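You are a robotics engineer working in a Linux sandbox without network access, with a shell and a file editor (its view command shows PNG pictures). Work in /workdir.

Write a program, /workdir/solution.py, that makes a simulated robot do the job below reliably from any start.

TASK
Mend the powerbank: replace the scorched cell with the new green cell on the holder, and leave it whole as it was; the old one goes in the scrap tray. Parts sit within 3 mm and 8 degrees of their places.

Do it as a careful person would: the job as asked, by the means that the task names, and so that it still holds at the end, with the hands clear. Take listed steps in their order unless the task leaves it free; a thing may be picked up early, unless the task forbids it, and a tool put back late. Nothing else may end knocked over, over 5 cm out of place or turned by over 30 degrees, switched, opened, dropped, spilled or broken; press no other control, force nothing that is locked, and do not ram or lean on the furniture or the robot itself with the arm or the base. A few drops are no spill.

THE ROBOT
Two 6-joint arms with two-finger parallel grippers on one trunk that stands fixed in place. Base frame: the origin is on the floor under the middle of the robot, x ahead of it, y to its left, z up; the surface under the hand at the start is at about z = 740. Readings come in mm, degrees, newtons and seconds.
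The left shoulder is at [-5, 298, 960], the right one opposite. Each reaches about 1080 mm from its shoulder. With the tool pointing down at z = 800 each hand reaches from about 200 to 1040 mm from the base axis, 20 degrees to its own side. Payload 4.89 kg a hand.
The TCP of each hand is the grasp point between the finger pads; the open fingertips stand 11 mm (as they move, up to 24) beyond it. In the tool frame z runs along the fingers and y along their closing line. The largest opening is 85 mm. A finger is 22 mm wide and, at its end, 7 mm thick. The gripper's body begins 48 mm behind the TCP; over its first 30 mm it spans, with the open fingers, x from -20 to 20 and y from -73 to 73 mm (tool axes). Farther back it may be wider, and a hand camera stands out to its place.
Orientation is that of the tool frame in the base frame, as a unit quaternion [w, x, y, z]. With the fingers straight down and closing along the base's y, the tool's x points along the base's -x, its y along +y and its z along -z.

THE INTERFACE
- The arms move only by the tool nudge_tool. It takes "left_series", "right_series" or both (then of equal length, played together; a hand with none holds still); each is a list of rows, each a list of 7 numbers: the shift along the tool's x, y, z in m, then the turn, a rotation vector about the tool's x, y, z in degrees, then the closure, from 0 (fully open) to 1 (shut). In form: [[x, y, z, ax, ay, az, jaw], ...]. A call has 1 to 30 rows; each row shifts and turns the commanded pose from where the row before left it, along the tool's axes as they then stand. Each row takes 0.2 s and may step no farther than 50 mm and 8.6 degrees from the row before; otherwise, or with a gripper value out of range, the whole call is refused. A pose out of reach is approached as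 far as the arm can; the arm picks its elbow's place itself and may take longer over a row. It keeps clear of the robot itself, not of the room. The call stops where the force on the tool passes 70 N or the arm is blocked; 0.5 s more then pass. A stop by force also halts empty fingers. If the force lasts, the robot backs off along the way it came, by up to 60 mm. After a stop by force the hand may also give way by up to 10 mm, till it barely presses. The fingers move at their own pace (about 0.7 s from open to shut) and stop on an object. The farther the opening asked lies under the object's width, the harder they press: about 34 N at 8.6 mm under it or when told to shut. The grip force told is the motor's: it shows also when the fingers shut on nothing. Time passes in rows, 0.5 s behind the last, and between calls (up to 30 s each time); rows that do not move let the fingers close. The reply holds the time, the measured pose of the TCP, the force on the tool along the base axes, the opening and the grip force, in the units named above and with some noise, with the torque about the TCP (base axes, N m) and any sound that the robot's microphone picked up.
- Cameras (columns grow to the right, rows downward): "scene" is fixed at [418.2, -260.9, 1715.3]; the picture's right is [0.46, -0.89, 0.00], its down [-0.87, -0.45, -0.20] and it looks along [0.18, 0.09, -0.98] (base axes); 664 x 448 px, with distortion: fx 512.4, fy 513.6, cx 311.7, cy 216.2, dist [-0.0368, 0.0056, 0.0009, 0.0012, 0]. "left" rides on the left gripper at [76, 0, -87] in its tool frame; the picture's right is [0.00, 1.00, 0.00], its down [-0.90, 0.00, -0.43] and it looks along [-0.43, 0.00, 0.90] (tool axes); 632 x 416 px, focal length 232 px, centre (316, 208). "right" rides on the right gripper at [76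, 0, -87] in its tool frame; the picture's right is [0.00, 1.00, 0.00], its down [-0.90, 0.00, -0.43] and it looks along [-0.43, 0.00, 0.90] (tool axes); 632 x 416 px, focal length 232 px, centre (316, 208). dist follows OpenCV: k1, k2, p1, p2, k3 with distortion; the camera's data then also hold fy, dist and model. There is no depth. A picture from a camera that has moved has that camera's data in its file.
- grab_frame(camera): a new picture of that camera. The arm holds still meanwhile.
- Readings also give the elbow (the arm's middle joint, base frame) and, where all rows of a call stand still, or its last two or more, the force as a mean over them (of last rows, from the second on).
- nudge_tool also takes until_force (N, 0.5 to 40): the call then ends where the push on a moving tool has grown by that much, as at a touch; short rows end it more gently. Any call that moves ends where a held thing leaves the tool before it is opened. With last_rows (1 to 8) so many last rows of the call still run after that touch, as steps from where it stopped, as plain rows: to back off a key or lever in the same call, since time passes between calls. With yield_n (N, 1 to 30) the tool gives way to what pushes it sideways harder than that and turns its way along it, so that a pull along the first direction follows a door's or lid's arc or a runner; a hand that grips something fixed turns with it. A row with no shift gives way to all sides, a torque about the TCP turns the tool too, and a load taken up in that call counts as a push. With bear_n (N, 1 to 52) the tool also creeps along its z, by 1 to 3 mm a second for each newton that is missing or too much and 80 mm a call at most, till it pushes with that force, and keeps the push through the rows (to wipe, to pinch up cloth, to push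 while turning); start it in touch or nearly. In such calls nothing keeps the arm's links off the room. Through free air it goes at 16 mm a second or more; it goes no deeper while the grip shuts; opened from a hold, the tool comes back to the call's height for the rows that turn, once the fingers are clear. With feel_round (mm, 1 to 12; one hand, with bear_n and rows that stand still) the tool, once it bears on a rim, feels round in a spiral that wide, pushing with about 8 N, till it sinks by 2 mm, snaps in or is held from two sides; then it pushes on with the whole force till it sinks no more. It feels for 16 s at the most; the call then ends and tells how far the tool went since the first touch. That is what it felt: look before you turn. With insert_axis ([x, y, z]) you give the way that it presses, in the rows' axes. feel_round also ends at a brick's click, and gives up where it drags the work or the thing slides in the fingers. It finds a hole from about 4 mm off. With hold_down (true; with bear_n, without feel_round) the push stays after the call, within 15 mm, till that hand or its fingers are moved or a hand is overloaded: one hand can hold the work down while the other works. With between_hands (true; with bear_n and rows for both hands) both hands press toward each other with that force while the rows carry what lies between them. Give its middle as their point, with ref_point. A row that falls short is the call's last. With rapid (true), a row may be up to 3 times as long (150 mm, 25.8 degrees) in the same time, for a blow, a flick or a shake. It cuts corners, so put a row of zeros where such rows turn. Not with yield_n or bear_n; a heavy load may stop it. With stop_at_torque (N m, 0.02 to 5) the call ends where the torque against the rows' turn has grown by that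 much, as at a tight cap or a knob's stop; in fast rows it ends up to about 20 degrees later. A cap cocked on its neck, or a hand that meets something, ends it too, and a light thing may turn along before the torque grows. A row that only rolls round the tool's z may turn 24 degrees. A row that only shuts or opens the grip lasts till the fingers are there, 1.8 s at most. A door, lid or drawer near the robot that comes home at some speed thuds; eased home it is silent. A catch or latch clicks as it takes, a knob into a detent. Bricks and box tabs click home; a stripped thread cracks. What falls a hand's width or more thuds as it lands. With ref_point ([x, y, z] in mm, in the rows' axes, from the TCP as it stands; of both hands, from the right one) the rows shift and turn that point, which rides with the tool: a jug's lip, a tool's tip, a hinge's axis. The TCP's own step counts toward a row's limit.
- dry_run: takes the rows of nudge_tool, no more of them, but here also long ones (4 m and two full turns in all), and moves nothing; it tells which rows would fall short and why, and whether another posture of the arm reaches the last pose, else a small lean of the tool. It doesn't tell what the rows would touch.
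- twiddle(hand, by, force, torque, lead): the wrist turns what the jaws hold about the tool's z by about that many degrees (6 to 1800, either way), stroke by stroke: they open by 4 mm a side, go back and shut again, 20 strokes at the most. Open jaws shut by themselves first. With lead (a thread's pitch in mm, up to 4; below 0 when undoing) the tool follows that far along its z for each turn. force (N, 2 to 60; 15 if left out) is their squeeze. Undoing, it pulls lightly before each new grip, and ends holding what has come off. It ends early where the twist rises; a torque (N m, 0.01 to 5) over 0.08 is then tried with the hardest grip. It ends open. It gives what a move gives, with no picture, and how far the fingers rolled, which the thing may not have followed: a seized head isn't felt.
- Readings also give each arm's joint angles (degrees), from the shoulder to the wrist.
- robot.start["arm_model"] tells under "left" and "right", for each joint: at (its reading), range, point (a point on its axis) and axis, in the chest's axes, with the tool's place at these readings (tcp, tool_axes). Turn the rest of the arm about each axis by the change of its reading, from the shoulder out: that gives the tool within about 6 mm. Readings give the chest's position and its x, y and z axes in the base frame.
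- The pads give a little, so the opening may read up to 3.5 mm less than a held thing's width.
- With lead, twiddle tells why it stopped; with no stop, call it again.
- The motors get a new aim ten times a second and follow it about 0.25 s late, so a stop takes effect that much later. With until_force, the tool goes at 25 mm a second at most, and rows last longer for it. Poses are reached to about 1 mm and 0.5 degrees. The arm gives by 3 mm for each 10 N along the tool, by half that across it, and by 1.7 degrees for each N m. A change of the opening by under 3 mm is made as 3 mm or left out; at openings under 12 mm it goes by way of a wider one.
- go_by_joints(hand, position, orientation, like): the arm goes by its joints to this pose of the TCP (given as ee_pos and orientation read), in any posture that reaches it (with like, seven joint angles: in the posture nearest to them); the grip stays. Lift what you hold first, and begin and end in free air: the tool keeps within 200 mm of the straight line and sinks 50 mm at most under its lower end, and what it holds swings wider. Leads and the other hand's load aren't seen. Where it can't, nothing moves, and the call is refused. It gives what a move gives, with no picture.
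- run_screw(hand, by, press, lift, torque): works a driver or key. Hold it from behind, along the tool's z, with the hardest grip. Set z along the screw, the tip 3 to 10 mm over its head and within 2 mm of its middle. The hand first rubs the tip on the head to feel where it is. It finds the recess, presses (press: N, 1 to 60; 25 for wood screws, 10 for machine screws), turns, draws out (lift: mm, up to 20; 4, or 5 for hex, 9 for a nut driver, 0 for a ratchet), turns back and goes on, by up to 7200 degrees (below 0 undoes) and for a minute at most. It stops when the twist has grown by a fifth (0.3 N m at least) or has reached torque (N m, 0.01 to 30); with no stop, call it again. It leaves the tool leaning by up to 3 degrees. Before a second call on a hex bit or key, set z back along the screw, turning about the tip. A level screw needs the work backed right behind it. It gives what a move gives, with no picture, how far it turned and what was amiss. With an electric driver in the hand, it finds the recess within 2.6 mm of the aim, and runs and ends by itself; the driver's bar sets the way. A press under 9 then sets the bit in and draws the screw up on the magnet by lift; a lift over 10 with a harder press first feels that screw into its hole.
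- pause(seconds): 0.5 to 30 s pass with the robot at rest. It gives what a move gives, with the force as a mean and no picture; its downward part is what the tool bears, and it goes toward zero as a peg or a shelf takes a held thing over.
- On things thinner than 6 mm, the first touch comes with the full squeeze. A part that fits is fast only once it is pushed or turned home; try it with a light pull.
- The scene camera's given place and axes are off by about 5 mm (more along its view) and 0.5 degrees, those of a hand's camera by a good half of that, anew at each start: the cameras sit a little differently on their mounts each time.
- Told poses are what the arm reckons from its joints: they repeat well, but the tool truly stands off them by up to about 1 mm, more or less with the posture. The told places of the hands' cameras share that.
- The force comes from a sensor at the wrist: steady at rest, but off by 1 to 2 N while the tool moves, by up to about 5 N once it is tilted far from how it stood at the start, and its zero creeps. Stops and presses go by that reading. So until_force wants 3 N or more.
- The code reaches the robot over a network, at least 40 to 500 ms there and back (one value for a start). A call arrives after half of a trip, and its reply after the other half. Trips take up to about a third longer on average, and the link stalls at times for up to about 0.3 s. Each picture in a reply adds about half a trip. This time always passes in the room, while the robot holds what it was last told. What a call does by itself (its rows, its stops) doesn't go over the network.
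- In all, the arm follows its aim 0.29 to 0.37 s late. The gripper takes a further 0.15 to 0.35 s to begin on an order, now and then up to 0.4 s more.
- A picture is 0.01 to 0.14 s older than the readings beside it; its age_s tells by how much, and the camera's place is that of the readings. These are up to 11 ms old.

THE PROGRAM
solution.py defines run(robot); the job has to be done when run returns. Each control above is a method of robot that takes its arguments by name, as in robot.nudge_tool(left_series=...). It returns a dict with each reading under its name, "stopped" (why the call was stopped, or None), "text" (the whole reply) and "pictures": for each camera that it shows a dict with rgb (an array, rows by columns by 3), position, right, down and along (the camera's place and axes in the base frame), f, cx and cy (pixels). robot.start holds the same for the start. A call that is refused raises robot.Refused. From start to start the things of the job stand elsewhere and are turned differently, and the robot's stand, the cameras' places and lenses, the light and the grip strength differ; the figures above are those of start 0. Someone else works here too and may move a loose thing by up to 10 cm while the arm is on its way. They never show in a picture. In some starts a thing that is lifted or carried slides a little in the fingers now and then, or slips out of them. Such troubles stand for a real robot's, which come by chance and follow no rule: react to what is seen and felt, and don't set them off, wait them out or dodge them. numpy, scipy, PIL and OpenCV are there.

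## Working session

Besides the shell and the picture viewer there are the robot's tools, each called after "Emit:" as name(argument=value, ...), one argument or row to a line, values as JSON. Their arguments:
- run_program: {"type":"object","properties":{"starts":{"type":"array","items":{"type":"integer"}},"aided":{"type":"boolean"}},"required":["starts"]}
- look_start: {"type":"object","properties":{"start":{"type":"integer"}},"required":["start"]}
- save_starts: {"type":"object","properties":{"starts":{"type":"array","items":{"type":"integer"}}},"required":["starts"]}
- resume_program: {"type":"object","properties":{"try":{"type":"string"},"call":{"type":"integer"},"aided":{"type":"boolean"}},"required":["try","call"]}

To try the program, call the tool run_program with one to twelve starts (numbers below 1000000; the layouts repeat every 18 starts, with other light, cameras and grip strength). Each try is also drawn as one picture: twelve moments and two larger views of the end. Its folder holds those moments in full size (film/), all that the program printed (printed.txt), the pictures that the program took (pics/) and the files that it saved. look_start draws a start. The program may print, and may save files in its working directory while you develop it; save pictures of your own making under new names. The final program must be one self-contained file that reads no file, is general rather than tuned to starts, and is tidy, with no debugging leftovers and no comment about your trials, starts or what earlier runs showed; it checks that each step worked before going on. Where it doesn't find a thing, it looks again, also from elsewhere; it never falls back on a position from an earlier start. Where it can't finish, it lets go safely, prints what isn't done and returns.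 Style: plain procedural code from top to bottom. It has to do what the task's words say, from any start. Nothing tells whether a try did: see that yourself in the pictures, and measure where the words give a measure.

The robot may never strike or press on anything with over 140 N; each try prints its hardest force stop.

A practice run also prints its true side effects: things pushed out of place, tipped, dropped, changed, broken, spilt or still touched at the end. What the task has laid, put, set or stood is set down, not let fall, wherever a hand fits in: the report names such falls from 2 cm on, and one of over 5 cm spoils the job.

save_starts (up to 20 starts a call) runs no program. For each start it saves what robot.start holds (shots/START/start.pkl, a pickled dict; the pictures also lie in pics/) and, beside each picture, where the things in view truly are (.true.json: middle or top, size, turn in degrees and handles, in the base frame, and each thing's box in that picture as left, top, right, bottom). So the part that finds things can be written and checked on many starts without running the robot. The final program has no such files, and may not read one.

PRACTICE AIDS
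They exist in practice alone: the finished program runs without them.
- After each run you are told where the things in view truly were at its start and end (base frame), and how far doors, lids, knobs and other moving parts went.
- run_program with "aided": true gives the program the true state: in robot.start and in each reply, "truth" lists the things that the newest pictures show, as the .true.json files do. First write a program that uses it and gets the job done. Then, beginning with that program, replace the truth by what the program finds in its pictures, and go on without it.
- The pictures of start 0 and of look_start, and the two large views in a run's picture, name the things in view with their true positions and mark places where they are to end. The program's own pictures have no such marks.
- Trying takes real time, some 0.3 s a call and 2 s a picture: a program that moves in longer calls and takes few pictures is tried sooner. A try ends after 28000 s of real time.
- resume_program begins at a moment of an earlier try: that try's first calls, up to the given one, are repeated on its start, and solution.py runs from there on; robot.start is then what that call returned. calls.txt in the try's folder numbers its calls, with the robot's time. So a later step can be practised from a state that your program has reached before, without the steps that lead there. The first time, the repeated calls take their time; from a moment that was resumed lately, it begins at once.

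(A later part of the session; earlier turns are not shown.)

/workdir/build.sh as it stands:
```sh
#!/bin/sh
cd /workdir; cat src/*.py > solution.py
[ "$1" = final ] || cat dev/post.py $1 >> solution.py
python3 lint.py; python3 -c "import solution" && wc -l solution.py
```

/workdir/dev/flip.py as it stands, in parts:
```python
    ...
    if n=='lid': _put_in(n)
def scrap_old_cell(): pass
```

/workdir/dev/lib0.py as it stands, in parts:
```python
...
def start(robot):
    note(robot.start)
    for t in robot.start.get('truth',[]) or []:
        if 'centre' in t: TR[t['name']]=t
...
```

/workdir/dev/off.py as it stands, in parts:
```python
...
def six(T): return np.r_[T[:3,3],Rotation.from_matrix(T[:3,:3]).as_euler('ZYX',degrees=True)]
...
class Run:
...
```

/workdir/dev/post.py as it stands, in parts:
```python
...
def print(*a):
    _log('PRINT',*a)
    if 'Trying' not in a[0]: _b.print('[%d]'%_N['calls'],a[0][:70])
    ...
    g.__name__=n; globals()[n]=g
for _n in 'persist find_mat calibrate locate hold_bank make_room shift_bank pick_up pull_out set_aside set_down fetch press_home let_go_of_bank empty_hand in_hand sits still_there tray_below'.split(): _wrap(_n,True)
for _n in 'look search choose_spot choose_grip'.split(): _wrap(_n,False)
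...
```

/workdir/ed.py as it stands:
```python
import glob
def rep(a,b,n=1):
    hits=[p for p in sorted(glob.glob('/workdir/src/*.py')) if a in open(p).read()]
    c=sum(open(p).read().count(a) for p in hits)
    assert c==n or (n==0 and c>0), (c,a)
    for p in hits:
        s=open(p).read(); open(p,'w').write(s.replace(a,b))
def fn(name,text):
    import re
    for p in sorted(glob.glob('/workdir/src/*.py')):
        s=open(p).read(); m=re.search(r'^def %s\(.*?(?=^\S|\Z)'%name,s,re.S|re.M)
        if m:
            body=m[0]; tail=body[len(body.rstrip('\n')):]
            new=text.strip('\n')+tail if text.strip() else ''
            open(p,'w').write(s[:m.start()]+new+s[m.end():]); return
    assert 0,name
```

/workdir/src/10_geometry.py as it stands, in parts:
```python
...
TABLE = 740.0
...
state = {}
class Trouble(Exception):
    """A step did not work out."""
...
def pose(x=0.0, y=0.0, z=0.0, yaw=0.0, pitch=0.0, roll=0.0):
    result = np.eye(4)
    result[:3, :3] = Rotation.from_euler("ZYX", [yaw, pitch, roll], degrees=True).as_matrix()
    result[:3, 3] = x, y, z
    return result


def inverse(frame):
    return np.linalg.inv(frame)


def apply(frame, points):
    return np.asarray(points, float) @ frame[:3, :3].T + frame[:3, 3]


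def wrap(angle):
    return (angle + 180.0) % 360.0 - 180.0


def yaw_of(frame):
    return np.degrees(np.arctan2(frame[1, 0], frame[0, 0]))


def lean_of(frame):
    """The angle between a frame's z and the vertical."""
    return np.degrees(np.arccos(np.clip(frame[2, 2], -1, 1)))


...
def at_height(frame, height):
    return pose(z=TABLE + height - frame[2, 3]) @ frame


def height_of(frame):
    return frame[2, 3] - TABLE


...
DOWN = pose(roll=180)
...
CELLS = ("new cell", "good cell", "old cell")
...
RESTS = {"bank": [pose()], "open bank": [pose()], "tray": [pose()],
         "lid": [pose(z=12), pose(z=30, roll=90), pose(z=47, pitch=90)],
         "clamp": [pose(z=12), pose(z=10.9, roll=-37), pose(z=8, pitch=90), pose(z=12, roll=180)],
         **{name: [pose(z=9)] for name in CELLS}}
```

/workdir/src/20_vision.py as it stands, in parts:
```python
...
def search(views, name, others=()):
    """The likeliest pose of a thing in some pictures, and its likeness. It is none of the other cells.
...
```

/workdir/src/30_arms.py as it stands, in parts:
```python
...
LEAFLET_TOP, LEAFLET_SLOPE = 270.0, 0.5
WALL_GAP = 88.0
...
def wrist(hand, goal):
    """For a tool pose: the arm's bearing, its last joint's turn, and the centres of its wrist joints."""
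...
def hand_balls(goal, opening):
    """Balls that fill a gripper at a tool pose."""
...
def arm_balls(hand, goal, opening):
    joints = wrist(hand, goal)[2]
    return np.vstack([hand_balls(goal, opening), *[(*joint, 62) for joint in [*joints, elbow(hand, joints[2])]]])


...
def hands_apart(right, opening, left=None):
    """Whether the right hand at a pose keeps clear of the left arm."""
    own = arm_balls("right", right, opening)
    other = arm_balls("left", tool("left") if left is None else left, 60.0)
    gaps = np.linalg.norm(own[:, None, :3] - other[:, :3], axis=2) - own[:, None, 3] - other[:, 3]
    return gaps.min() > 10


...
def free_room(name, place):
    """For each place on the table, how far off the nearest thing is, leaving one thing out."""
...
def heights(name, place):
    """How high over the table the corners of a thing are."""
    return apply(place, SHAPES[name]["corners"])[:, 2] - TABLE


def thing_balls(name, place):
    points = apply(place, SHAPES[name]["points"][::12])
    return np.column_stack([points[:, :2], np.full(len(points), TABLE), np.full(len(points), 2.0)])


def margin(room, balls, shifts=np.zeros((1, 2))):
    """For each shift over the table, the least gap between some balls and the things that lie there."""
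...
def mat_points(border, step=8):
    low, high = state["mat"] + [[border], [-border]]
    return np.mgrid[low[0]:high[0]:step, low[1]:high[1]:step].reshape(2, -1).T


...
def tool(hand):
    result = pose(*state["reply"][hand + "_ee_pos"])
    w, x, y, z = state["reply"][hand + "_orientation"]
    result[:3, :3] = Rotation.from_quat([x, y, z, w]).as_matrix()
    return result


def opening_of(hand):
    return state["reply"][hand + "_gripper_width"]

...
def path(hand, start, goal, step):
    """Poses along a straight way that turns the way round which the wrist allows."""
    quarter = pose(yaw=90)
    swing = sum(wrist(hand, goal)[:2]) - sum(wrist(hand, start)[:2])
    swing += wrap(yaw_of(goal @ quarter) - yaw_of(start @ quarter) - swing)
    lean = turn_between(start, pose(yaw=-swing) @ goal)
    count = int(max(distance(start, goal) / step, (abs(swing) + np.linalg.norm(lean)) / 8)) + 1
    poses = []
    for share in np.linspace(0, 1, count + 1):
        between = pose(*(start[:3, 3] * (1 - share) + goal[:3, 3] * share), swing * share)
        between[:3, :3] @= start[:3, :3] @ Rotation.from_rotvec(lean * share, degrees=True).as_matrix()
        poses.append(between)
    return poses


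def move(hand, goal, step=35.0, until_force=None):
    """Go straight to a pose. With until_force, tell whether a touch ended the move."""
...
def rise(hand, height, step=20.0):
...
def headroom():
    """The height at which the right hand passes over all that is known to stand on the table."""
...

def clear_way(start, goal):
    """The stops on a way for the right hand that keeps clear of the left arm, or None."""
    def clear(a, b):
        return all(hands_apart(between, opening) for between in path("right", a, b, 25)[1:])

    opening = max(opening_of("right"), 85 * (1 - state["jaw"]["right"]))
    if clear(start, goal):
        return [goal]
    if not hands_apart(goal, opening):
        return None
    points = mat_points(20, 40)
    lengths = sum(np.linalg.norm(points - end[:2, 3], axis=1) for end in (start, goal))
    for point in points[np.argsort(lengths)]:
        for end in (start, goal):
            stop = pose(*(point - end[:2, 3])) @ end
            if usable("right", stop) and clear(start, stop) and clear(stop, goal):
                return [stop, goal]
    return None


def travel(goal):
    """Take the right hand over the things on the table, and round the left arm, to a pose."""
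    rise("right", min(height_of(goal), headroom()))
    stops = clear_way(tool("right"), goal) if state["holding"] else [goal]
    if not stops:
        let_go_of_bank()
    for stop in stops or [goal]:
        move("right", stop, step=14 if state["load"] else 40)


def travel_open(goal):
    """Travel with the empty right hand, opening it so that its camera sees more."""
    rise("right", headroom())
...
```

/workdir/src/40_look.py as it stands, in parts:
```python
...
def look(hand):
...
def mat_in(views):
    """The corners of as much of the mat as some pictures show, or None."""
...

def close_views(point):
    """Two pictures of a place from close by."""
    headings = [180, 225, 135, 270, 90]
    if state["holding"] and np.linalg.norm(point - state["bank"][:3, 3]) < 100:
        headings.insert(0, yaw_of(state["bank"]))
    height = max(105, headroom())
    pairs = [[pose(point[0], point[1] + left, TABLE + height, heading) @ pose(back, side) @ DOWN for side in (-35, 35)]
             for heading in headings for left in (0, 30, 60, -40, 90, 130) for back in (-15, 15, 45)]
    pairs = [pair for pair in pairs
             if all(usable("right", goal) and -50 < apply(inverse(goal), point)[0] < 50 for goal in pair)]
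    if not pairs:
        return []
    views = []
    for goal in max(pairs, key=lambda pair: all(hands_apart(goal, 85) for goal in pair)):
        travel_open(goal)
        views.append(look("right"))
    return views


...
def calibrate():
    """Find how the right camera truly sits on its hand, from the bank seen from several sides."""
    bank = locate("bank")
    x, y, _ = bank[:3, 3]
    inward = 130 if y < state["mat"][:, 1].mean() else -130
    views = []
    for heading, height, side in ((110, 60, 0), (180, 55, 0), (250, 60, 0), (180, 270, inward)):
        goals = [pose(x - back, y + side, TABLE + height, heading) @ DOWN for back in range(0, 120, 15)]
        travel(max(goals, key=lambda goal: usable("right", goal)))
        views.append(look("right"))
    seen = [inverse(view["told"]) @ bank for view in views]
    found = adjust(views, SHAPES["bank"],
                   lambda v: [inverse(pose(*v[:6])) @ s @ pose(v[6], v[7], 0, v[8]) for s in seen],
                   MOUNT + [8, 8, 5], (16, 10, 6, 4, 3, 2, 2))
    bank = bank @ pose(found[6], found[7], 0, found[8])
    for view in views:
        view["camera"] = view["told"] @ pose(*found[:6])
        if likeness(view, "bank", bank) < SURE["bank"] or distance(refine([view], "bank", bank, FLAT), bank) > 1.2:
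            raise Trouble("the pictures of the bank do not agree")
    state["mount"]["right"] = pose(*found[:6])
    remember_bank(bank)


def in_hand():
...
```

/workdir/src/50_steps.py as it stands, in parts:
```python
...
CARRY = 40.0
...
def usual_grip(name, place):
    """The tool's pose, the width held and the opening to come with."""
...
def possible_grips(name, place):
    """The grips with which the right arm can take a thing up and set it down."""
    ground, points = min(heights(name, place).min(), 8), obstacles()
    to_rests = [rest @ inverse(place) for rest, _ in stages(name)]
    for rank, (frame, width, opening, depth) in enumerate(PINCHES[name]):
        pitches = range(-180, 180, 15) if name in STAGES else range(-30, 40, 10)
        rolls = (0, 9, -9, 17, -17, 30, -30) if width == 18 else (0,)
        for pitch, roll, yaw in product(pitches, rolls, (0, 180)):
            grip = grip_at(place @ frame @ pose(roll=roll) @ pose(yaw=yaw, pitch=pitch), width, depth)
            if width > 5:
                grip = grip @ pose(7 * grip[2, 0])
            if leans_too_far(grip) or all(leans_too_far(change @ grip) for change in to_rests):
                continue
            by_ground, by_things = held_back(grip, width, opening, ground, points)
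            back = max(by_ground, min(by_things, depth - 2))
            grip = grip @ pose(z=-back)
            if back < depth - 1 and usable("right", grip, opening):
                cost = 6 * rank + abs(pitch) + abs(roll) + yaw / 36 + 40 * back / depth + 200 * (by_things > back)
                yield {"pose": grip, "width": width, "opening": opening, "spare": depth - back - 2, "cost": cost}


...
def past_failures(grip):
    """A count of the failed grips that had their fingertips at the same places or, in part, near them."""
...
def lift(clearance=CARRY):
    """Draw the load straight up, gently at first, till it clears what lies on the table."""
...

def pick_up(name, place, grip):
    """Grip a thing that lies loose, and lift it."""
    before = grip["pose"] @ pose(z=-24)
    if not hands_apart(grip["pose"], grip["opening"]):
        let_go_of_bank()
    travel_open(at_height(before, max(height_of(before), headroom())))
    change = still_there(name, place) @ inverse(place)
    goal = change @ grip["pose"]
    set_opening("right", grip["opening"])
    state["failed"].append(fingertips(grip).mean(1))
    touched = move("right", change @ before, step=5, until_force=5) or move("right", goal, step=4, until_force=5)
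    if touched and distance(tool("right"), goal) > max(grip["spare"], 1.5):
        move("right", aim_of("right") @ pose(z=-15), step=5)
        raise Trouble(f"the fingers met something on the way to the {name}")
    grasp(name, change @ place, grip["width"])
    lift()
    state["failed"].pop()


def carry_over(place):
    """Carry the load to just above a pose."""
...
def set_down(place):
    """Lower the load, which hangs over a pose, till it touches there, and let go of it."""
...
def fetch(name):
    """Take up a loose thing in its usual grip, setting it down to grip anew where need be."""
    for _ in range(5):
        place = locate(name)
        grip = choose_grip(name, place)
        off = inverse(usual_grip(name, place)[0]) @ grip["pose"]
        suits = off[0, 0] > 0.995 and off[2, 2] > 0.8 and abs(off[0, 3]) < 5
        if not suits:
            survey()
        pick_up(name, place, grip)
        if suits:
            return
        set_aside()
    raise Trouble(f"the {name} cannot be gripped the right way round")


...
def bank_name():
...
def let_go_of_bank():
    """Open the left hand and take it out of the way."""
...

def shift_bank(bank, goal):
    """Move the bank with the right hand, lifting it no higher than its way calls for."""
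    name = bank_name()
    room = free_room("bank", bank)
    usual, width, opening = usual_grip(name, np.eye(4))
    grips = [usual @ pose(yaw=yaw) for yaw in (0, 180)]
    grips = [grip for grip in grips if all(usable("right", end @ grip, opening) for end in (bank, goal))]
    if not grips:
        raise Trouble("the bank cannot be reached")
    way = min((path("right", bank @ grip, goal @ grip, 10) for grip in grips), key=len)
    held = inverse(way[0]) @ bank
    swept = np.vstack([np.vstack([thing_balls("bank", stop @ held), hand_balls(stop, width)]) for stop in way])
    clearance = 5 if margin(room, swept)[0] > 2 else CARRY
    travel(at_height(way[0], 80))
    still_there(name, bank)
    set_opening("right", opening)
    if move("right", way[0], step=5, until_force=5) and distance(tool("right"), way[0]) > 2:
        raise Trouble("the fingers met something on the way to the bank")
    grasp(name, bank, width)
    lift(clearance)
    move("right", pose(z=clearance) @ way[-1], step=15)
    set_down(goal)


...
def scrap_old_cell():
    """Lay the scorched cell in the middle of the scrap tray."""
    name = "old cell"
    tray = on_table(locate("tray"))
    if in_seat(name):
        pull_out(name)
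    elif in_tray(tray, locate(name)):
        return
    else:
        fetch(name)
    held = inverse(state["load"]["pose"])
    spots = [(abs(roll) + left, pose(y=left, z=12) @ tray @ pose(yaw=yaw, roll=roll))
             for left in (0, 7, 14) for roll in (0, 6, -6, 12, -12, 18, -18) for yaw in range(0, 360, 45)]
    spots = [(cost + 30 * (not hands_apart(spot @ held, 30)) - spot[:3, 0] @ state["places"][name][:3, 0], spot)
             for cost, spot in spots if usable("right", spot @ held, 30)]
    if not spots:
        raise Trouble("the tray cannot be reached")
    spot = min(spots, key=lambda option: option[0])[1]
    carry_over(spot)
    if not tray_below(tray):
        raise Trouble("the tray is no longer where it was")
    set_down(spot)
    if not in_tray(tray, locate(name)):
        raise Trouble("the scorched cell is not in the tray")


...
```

```bash
cd /workdir && python3 - <<'E'
from ed import *
fn('usable','''def gap_to_room(hand, goal, opening):
    """How far an arm keeps from the table, the wall beside the mat and the leaflet behind it."""
    x, y, z, radius = arm_balls(hand, goal, opening).T
    height, bulky = z - TABLE, radius > 20
    low, high = state["mat"]
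    leaflet = max(high[0], goal[0, 3] + 10) + LEAFLET_SLOPE * height
    before_leaflet = bulky & (height - radius < LEAFLET_TOP) & (y - radius < high[1] + 110)
    return np.concatenate([(leaflet - x - 1.12 * radius)[before_leaflet], (height - radius - 8)[bulky],
                           y - radius - low[1] + WALL_GAP]).min()


def usable(hand, goal, opening=85.0):
    """Whether an arm reaches a pose and keeps clear of the room there."""
    _, twist, joints = wrist(hand, goal)
    span = np.linalg.norm(joints[2] - state["shoulder"][hand])
    return abs(twist) <= 166 and 200 < span < 805 and gap_to_room(hand, goal, opening) >= 0
''')
fn('clear_way','''def ways(start, goal):
    """The stops on ways between two poses: straight, or over a point where the hand may stand upright to turn."""
    yield [goal]
    height = max(start[2, 3], goal[2, 3], TABLE + 90)
    points = mat_points(20, 40)
    lengths = sum(np.linalg.norm(points - end[:2, 3], axis=1) for end in (start, goal))
    for point in points[np.argsort(lengths)]:
        for end in (start, goal):
            yield [pose(*(point - end[:2, 3])) @ end, goal]
        yield [pose(*point, height, heading_of(end)) @ DOWN for end in (start, goal)] + [goal]


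def clear_way(start, goal):
    """The stops on a way for the right hand that keeps clear of the left arm and the room, or None."""
    opening = max(opening_of("right"), 85 * (1 - state["jaw"]["right"]))
    least = min([0] + [gap_to_room("right", end, opening) for end in (start, goal)]) - 4
    for stops in ways(start, goal) if hands_apart(goal, opening) else []:
        poses = (between for a, b in zip([start] + stops, stops) for between in path("right", a, b, 25)[1:])
        if (all(usable("right", stop) for stop in stops[:-1])
                and all(hands_apart(at, opening) and gap_to_room("right", at, opening) > least for at in poses)):
            return stops
    return None
''')
fn('travel','''def travel(goal):
    """Take the right hand over the things on the table, and round the left arm, to a pose."""
    rise("right", min(height_of(goal), headroom()))
    stops = clear_way(tool("right"), goal)
    if not stops:
        let_go_of_bank()
        stops = clear_way(tool("right"), goal)
    if not stops:
        raise Trouble("there is no clear way for the right arm")
    for stop in stops:
        move("right", stop, step=14 if state["load"] else 40)
''')
rep('''    quarter = pose(yaw=90)
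    swing = sum(wrist(hand, goal)[:2]) - sum(wrist(hand, start)[:2])
    swing += wrap(yaw_of(goal @ quarter) - yaw_of(start @ quarter) - swing)
''','''    swing = sum(wrist(hand, goal)[:2]) - sum(wrist(hand, start)[:2])
    swing += wrap(heading_of(goal) - heading_of(start) - swing)
''')
rep('''def lean_of(frame):''','''def heading_of(frame):
    """A frame's yaw, judged by its y, which holds however far it is pitched."""
    return yaw_of(frame @ pose(yaw=-90)) - 90


def lean_of(frame):''')
fn('close_views','''def close_poses(point):
    """Pairs of poses for the right hand from which its camera sees a place from close by."""
    headings = [180, 225, 135, 270, 90]
    if state["holding"] and np.linalg.norm(point - state["bank"][:3, 3]) < 100:
        headings.insert(0, yaw_of(state["bank"]))
    upright = [pose(y=left) for left in (0, 30, 60, -40)]
    leaning = [pose(pitch=-lean * back, roll=-lean * left) for lean in (15, 30, 45)
               for back, left in ((0, 1), (1, 0), (0.7, 0.7), (0.7, -0.7))]
    height = max(105, headroom())
    for stances in (upright, leaning):
        pairs = [[pose(*point[:2], TABLE) @ stance @ pose(z=height, yaw=heading) @ pose(back, side) @ DOWN
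                  for side in (-35, 35)] for heading, stance, back in product(headings, stances, (-15, 15, 45))]
        pairs = [pair for pair in pairs
                 if all(usable("right", goal) and abs(apply(inverse(goal), point)[0]) < 50 for goal in pair)]
        if pairs:
            return [[at_height(goal, max(height_of(goal), height - 20)) for goal in pair] for pair in pairs]
    return []


def close_views(point):
    """Two pictures of a place from close by, or none if the hand cannot get there."""
    views = []
    for goal in max(close_poses(point), key=lambda pair: all(hands_apart(goal, 85) for goal in pair), default=[]):
        travel_open(goal)
        views.append(look("right"))
    return views
''')
rep('''    state["mount"]["right"] = pose(*found[:6])
''','''    state["mount"]["right"] = pose(*found[:6])
    state["survey"]["camera"] = state["survey"]["told"] @ state["mount"]["right"]
    state["mat"] = mat_in([state["survey"]])
''')
rep('''range(-30, 40, 10)
        rolls = (0, 9, -9, 17, -17, 30, -30) if width == 18 else (0,)
''','''range(-50, 60, 10)
        rolls = (0, 9, -9, 17, -17, 30, -30) if width == 18 else (0, 12, -12) if width > 30 else (0,)
''')
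rep('''                cost = 6 * rank + abs(pitch) + abs(roll) + yaw / 36 + 40 * back / depth + 200 * (by_things > back)
''','''                cost = (6 * rank + abs(pitch) + abs(roll) * (1 if width == 18 else 10) + yaw / 36
                        + 40 * back / depth + 200 * (by_things > back))
''')
rep('off[2, 2] > 0.8 and','off[2, 2] > (0.8 if name in CELLS else 0.99) and')
rep('''    held = inverse(state["load"]["pose"])
    spots = [(abs(roll) + left, pose(y=left, z=12) @ tray @ pose(yaw=yaw, roll=roll))
             for left in (0, 7, 14) for roll in (0, 6, -6, 12, -12, 18, -18) for yaw in range(0, 360, 45)]
    spots = [(cost + 30 * (not hands_apart(spot @ held, 30)) - spot[:3, 0] @ state["places"][name][:3, 0], spot)
             for cost, spot in spots if usable("right", spot @ held, 30)]
    if not spots:
        raise Trouble("the tray cannot be reached")
    spot = min(spots, key=lambda option: option[0])[1]
    carry_over(spot)
''','''    spot = spot_in_tray(tray)
    carry_over(spot)
''')
rep('''def scrap_old_cell():''','''def spot_in_tray(tray):
    """Where to lay the held cell: as level and as near the tray's middle as the arm allows."""
    name, held = state["load"]["name"], inverse(state["load"]["pose"])
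    leans = [(0, roll) for roll in range(-18, 19, 6)] + [(pitch, 0) for pitch in (-36, -28, -20, 20, 28, 36)]
    options = []
    for left, (pitch, roll), yaw in product((0, 7, 14), leans, range(0, 360, 45)):
        spot = pose(y=left) @ tray @ pose(yaw=yaw, pitch=pitch, roll=roll)
        spot = pose(z=3 - heights(name, spot).min()) @ spot
        if usable("right", spot @ held, 30):
            turn = -spot[:3, 0] @ state["places"][name][:3, 0]
            options.append((left + abs(roll) + 2 * abs(pitch) + turn + 30 * (not hands_apart(spot @ held, 30)), spot))
    if not options:
        raise Trouble("the tray cannot be reached")
    return min(options, key=lambda option: option[0])[1]


def scrap_old_cell():''')
E
./build.sh; python3 -c "
exec(open('dev/off.py').read())
print(heading_of(pose(yaw=30)@DOWN),heading_of(pose(yaw=30,pitch=55)@DOWN))"
cat > cov.py <<'E'
# coverage maps: digit = number of yaws (of 6) that cannot be handled, V = no close view
exec(open('dev/off.py').read())
from multiprocessing import Pool
def cell(a):
    (r,s),name,dx,dy=a; R=Run(r,s); state.update(load=None,holding=False,places={},bank=pose(0,900,TABLE),failed=[])
    low,high=state['mat']; x=low[0]+dx; y=low[1]+dy
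    if not close_poses(np.array([x,y,750.])): return 'V'
    bad=0
    for yaw in range(0,180,30):
        P=pose(x,y,TABLE,yaw)@RESTS[name][0]
        if name=='tray':
            state['load']={'name':'old cell','pose':inverse(usual_grip('old cell',np.eye(4))[0])}; state['places']={'old cell':P}
            state['reply']={'left_ee_pos':[470,230,990],'left_orientation':[0,0,1,0]}
            try: spot_in_tray(P)
            except Trouble: bad+=3
            if yaw==30: break
        elif name=='bank' and 'bank_grips' not in globals(): bad+=not any(usable('right',usual_grip(name,P)[0]@pose(yaw=k),76) for k in(0,180))
        elif name=='bank': bad+=not any(usable('right',P@g,76) for g in bank_grips('bank'))
        else: bad+=next(possible_grips(name,P),None) is None
    return str(bad) if bad else '.'
X=[390,350,310,250,150,50,0,-40]; Y=[560,520,480,400,300,200,100,70,40,10,-20,-45,-70]
with Pool(8) as p:
  for run in eval(sys.argv[1]):
    Run(*run); print(run,state['mat'].ravel(),sys.argv[2:])
    M={n:np.array(p.map(cell,[(run,n,x,y) for x in X for y in Y])).reshape(len(X),-1) for n in sys.argv[2:]}
    for i,x in enumerate(X): print('%4d'%x,'  '.join(''.join(M[n][i]) for n in M))
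E
nproc; time python3 cov.py '[(13,6),(13,7),(15,16)]' 'new cell' lid clamp tray bank
```

```text
1606 solution.py
29.999999999999986 29.999999999999986
2
(13, 6) [ 592.5 -492.5  925.    -7.5] ['new cell', 'lid', 'clamp', 'tray', 'bank']
 390 21........355  3222111234445  .......112355  ...........36  6666666666666
 350 ..........355  2221111224445  .......112345  ...........36  6666666666666
 310 ..........134  1........1335  ..........124  ............3  6663333666666
 250 ............2  .........1123  ............2  .............  6......666666
 150 ............2  .........1113  ............2  .............  .......666666
  50 ............2  .........1113  ............2  .............  .......666666
   0 ............2  .........1113  ............2  .............  .......166666
 -40 ............2  ..........113  ............2  .............  ........66666
(13, 7) [ 395.  -495.   730.    -7.5] ['new cell', 'lid', 'clamp', 'tray', 'bank']
 390 ..........355  1111111224445  .......112345  ...........36  6666666666666
 350 ..........355  1111111224445  .......112245  ...........36  6666666666666
 310 ..........114  .........1234  ...........23  ............3  3333333666666
 250 ............2  .........1123  ............2  .............  .......566666
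 150 ............2  ..........113  ............2  .............  ........66666
  50 ............2  ..........113  ............3  .............  ........66666
   0 ............3  ...........23  ...........13  .............  .........6666
 -40 ...........1V  ..........13V  ..........12V  ............V  .....3666666V
(15, 16) [ 440.  -597.5  782.5 -102.5] ['new cell', 'lid', 'clamp', 'tray', 'bank']
 390 ..........135  1111111122445  ........11235  ............3  6666666666666
 350 ..........135  .111111122445  ........11235  ............3  6666666666666
 310 ...........13  ..........124  ............3  .............  2222222266666
 250 ............1  ..........113  ............2  .............  ........66666
 150 ............1  ...........13  ............2  .............  .........6666
  50 .............  ...........13  ............2  .............  .........2666
   0 .............  ...........13  ............2  .............  ..........666
 -40 .............  ...........13  ............3  .............  ..........166
real	2m15.773s
user	4m25.420s
sys	0m0.308s
```

```bash
cd /workdir && python3 - <<'E'
from ed import *
fn('shift_bank','''def shift_bank(bank, goal):
    """Move the bank with the right hand, lifting it no higher than its way calls for."""
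    name, change = bank_name(), goal @ inverse(bank)
    options = [(grip, path("right", grip["pose"], change @ grip["pose"], 10)) for grip in possible_grips(name, bank)]
    options = [(grip, way) for grip, way in options if all(usable("right", stop, grip["opening"]) for stop in way)]
    if not options:
        raise Trouble("the bank cannot be reached")
    grip, way = min(options, key=lambda option: option[0]["cost"] + 100 * past_failures(option[0]) + len(option[1]))
    held = inverse(way[0]) @ bank
    swept = np.vstack([np.vstack([thing_balls("bank", stop @ held), hand_balls(stop, 60)]) for stop in way])
    clearance = 5 if margin(free_room("bank", bank), swept)[0] > 2 else CARRY
    pick_up(name, bank, grip, clearance)
    move("right", pose(z=clearance) @ goal @ inverse(state["load"]["pose"]), step=14)
    set_down(goal)
''')
rep('def pick_up(name, place, grip):','def pick_up(name, place, grip, clearance=CARRY):')
rep('''    lift()
    state["failed"].pop()''','''    lift(clearance)
    state["failed"].pop()''')
E
./build.sh; grep -h -A3 'shift_bank' runs/01[1-5]*/log.txt | grep shift_bank | cut -c1-120 | head -30
```

```text
1598 solution.py
   > shift_bank (694.7 -28.3 740.0 -77.0 0.0 0.0) (694.7 -28.3 740.0 -50.0 0.0 0.0)
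   > shift_bank (787.5 -145.1 740.0 -128.2 0.0 0.0) (787.5 -145.1 740.0 -105.0 0.0 0.0)
   > shift_bank (694.8 -28.1 740.0 -77.0 0.0 0.0) (694.8 -28.1 740.0 -50.0 0.0 0.0)
 > shift_bank (691.0 -26.1 740.0 -49.7 0.0 0.0) (694.8 -28.1 740.0 -77.0 0.0 0.0)
 > shift_bank (691.6 -26.9 740.0 -49.7 0.0 0.0) (694.8 -28.1 740.0 -77.0 0.0 0.0)
 > shift_bank (693.2 -28.9 740.0 -49.6 0.0 0.0) (694.8 -28.1 740.0 -77.0 0.0 0.0)
   > shift_bank (787.3 -145.4 740.0 -128.3 0.0 0.0) (782.5 -145.5 740.0 -110.0 0.0 0.0)
 > shift_bank (782.2 -146.2 740.0 -109.9 0.0 0.0) (787.3 -145.4 740.0 -128.3 0.0 0.0)
   > shift_bank (576.5 -110.9 740.0 -156.9 0.0 0.0) (576.5 -110.9 740.0 -120.0 0.0 0.0)
 > shift_bank (576.6 -111.0 740.0 -119.8 0.0 0.0) (576.5 -110.9 740.0 -156.9 0.0 0.0)
   > shift_bank (803.9 -222.9 740.0 -117.1 0.0 0.0) (803.9 -222.9 740.0 -100.0 0.0 0.0)
 > shift_bank (803.6 -223.2 740.0 -99.4 0.0 0.0) (803.9 -222.9 740.0 -117.1 0.0 0.0)
   > shift_bank (835.1 -13.0 740.0 -26.8 0.0 0.0) (856.5 -52.5 740.0 -45.0 0.0 0.0)
   > shift_bank (775.7 38.2 740.0 126.1 0.0 0.0) (688.5 -52.5 740.0 -130.0 0.0 0.0)
   > shift_bank (772.6 38.5 740.0 128.0 0.0 0.0) (688.5 -52.5 740.0 -130.0 0.0 0.0)
   > shift_bank (775.0 38.6 740.0 126.0 0.0 0.0) (688.5 -52.5 740.0 -130.0 0.0 0.0)
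   > shift_bank (775.7 38.7 740.0 125.5 0.0 0.0) (688.5 -52.5 740.0 -130.0 0.0 0.0)
   > shift_bank (774.3 38.6 740.0 126.8 0.0 0.0) (688.5 -52.5 740.0 -130.0 0.0 0.0)
   > shift_bank (776.3 38.7 740.0 125.4 0.0 0.0) (688.5 -52.5 740.0 -130.0 0.0 0.0)
   > shift_bank (775.9 38.6 740.0 125.5 0.0 0.0) (688.5 -52.5 740.0 -130.0 0.0 0.0)
   > shift_bank (650.9 -97.7 740.0 -154.4 0.0 0.0) (650.9 -97.7 740.0 -135.0 0.0 0.0)
 > shift_bank (650.8 -96.8 740.0 -135.0 0.0 0.0) (650.9 -97.7 740.0 -154.4 0.0 0.0)
   > shift_bank (798.5 -94.7 740.0 -111.1 0.0 0.0) (796.0 -98.0 740.0 -105.0 0.0 0.0)
 > shift_bank (795.9 -98.6 740.0 -105.1 0.0 0.0) (798.5 -94.7 740.0 -111.1 0.0 0.0)
   > shift_bank (835.4 -12.7 740.0 -26.7 0.0 0.0) (854.0 -52.5 740.0 -45.0 0.0 0.0)
 > shift_bank (854.1 -53.8 740.0 -44.7 0.0 0.0) (835.4 -12.7 740.0 -26.7 0.0 0.0)
   > shift_bank (710.5 -166.9 740.0 -109.9 0.0 0.0) (704.0 -173.5 740.0 -100.0 0.0 0.0)
 > shift_bank (703.3 -173.8 740.0 -100.4 0.0 0.0) (710.5 -166.9 740.0 -109.9 0.0 0.0)
```

```bash
cd /workdir && cat > t8.py <<'E'
exec(open('dev/off.py').read())
done=set()
for d in sorted(glob.glob('runs/01[1-5]_*')):
    r,s=map(int,re.findall(r'\d+',d)); R=Run(r,s)
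    for l in R.lines:
        m=re.search(r'> shift_bank \((.*?)\) \((.*?)\)',l)
        if not m or (s,l[1]) in done: continue
        done.add((s,l[1]))
        bank,goal=(pose(*map(float,m[k].split())) for k in (1,2)); state.update(places={},bank=bank,failed=[]); t=time.process_time()
        change = goal @ inverse(bank)
        options = [(grip, path("right", grip["pose"], change @ grip["pose"], 10)) for grip in possible_grips('bank', bank)]
        options = [(grip, way) for grip, way in options if all(usable("right", stop, grip["opening"]) for stop in way)]
        g,w=min(options, key=lambda option: option[0]["cost"] + len(option[1])) if options else (None,None)
        print(r,s,six(bank)[[0,1,3]],len(options),g and (round(lean_of(g['pose']@DOWN)),len(w),round(g['spare'],1)),'%.1fs'%(time.process_time()-t))
E
python3 t8.py
```

```text
11 1 [694.7 -28.3 -77. ] 20 (0, 5, 1.2) 0.0s
11 4 [ 787.5 -145.1 -128.2] 17 (0, 4, 1.2) 0.0s
12 1 [691.  -26.1 -49.7] 20 (0, 5, 1.2) 0.0s
12 4 [ 782.2 -146.2 -109.9] 17 (0, 4, 1.2) 0.0s
13 7 [ 576.5 -110.9 -156.9] 9 (0, 6, 1.2) 0.0s
13 7 [ 576.6 -111.  -119.8] 9 (0, 6, 1.2) 0.0s
13 8 [ 803.9 -222.9 -117.1] 19 (0, 4, 1.2) 0.0s
13 8 [ 803.6 -223.2  -99.4] 19 (0, 4, 1.2) 0.0s
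14 10 [835.1 -13.  -26.8] 13 (0, 6, 1.2) 0.0s
14 12 [ 650.9  -97.7 -154.4] 10 (0, 4, 1.2) 0.0s
14 12 [ 650.8  -96.8 -135. ] 10 (0, 4, 1.2) 0.0s
14 13 [ 798.5  -94.7 -111.1] 17 (0, 2, 1.2) 0.0s
14 13 [ 795.9  -98.6 -105.1] 17 (0, 2, 1.2) 0.0s
15 10 [854.1 -53.8 -44.7] 13 (0, 6, 1.2) 0.0s
15 16 [ 710.5 -166.9 -109.9] 20 (0, 3, 1.2) 0.0s
15 16 [ 703.3 -173.8 -100.4] 20 (0, 3, 1.2) 0.0s
```

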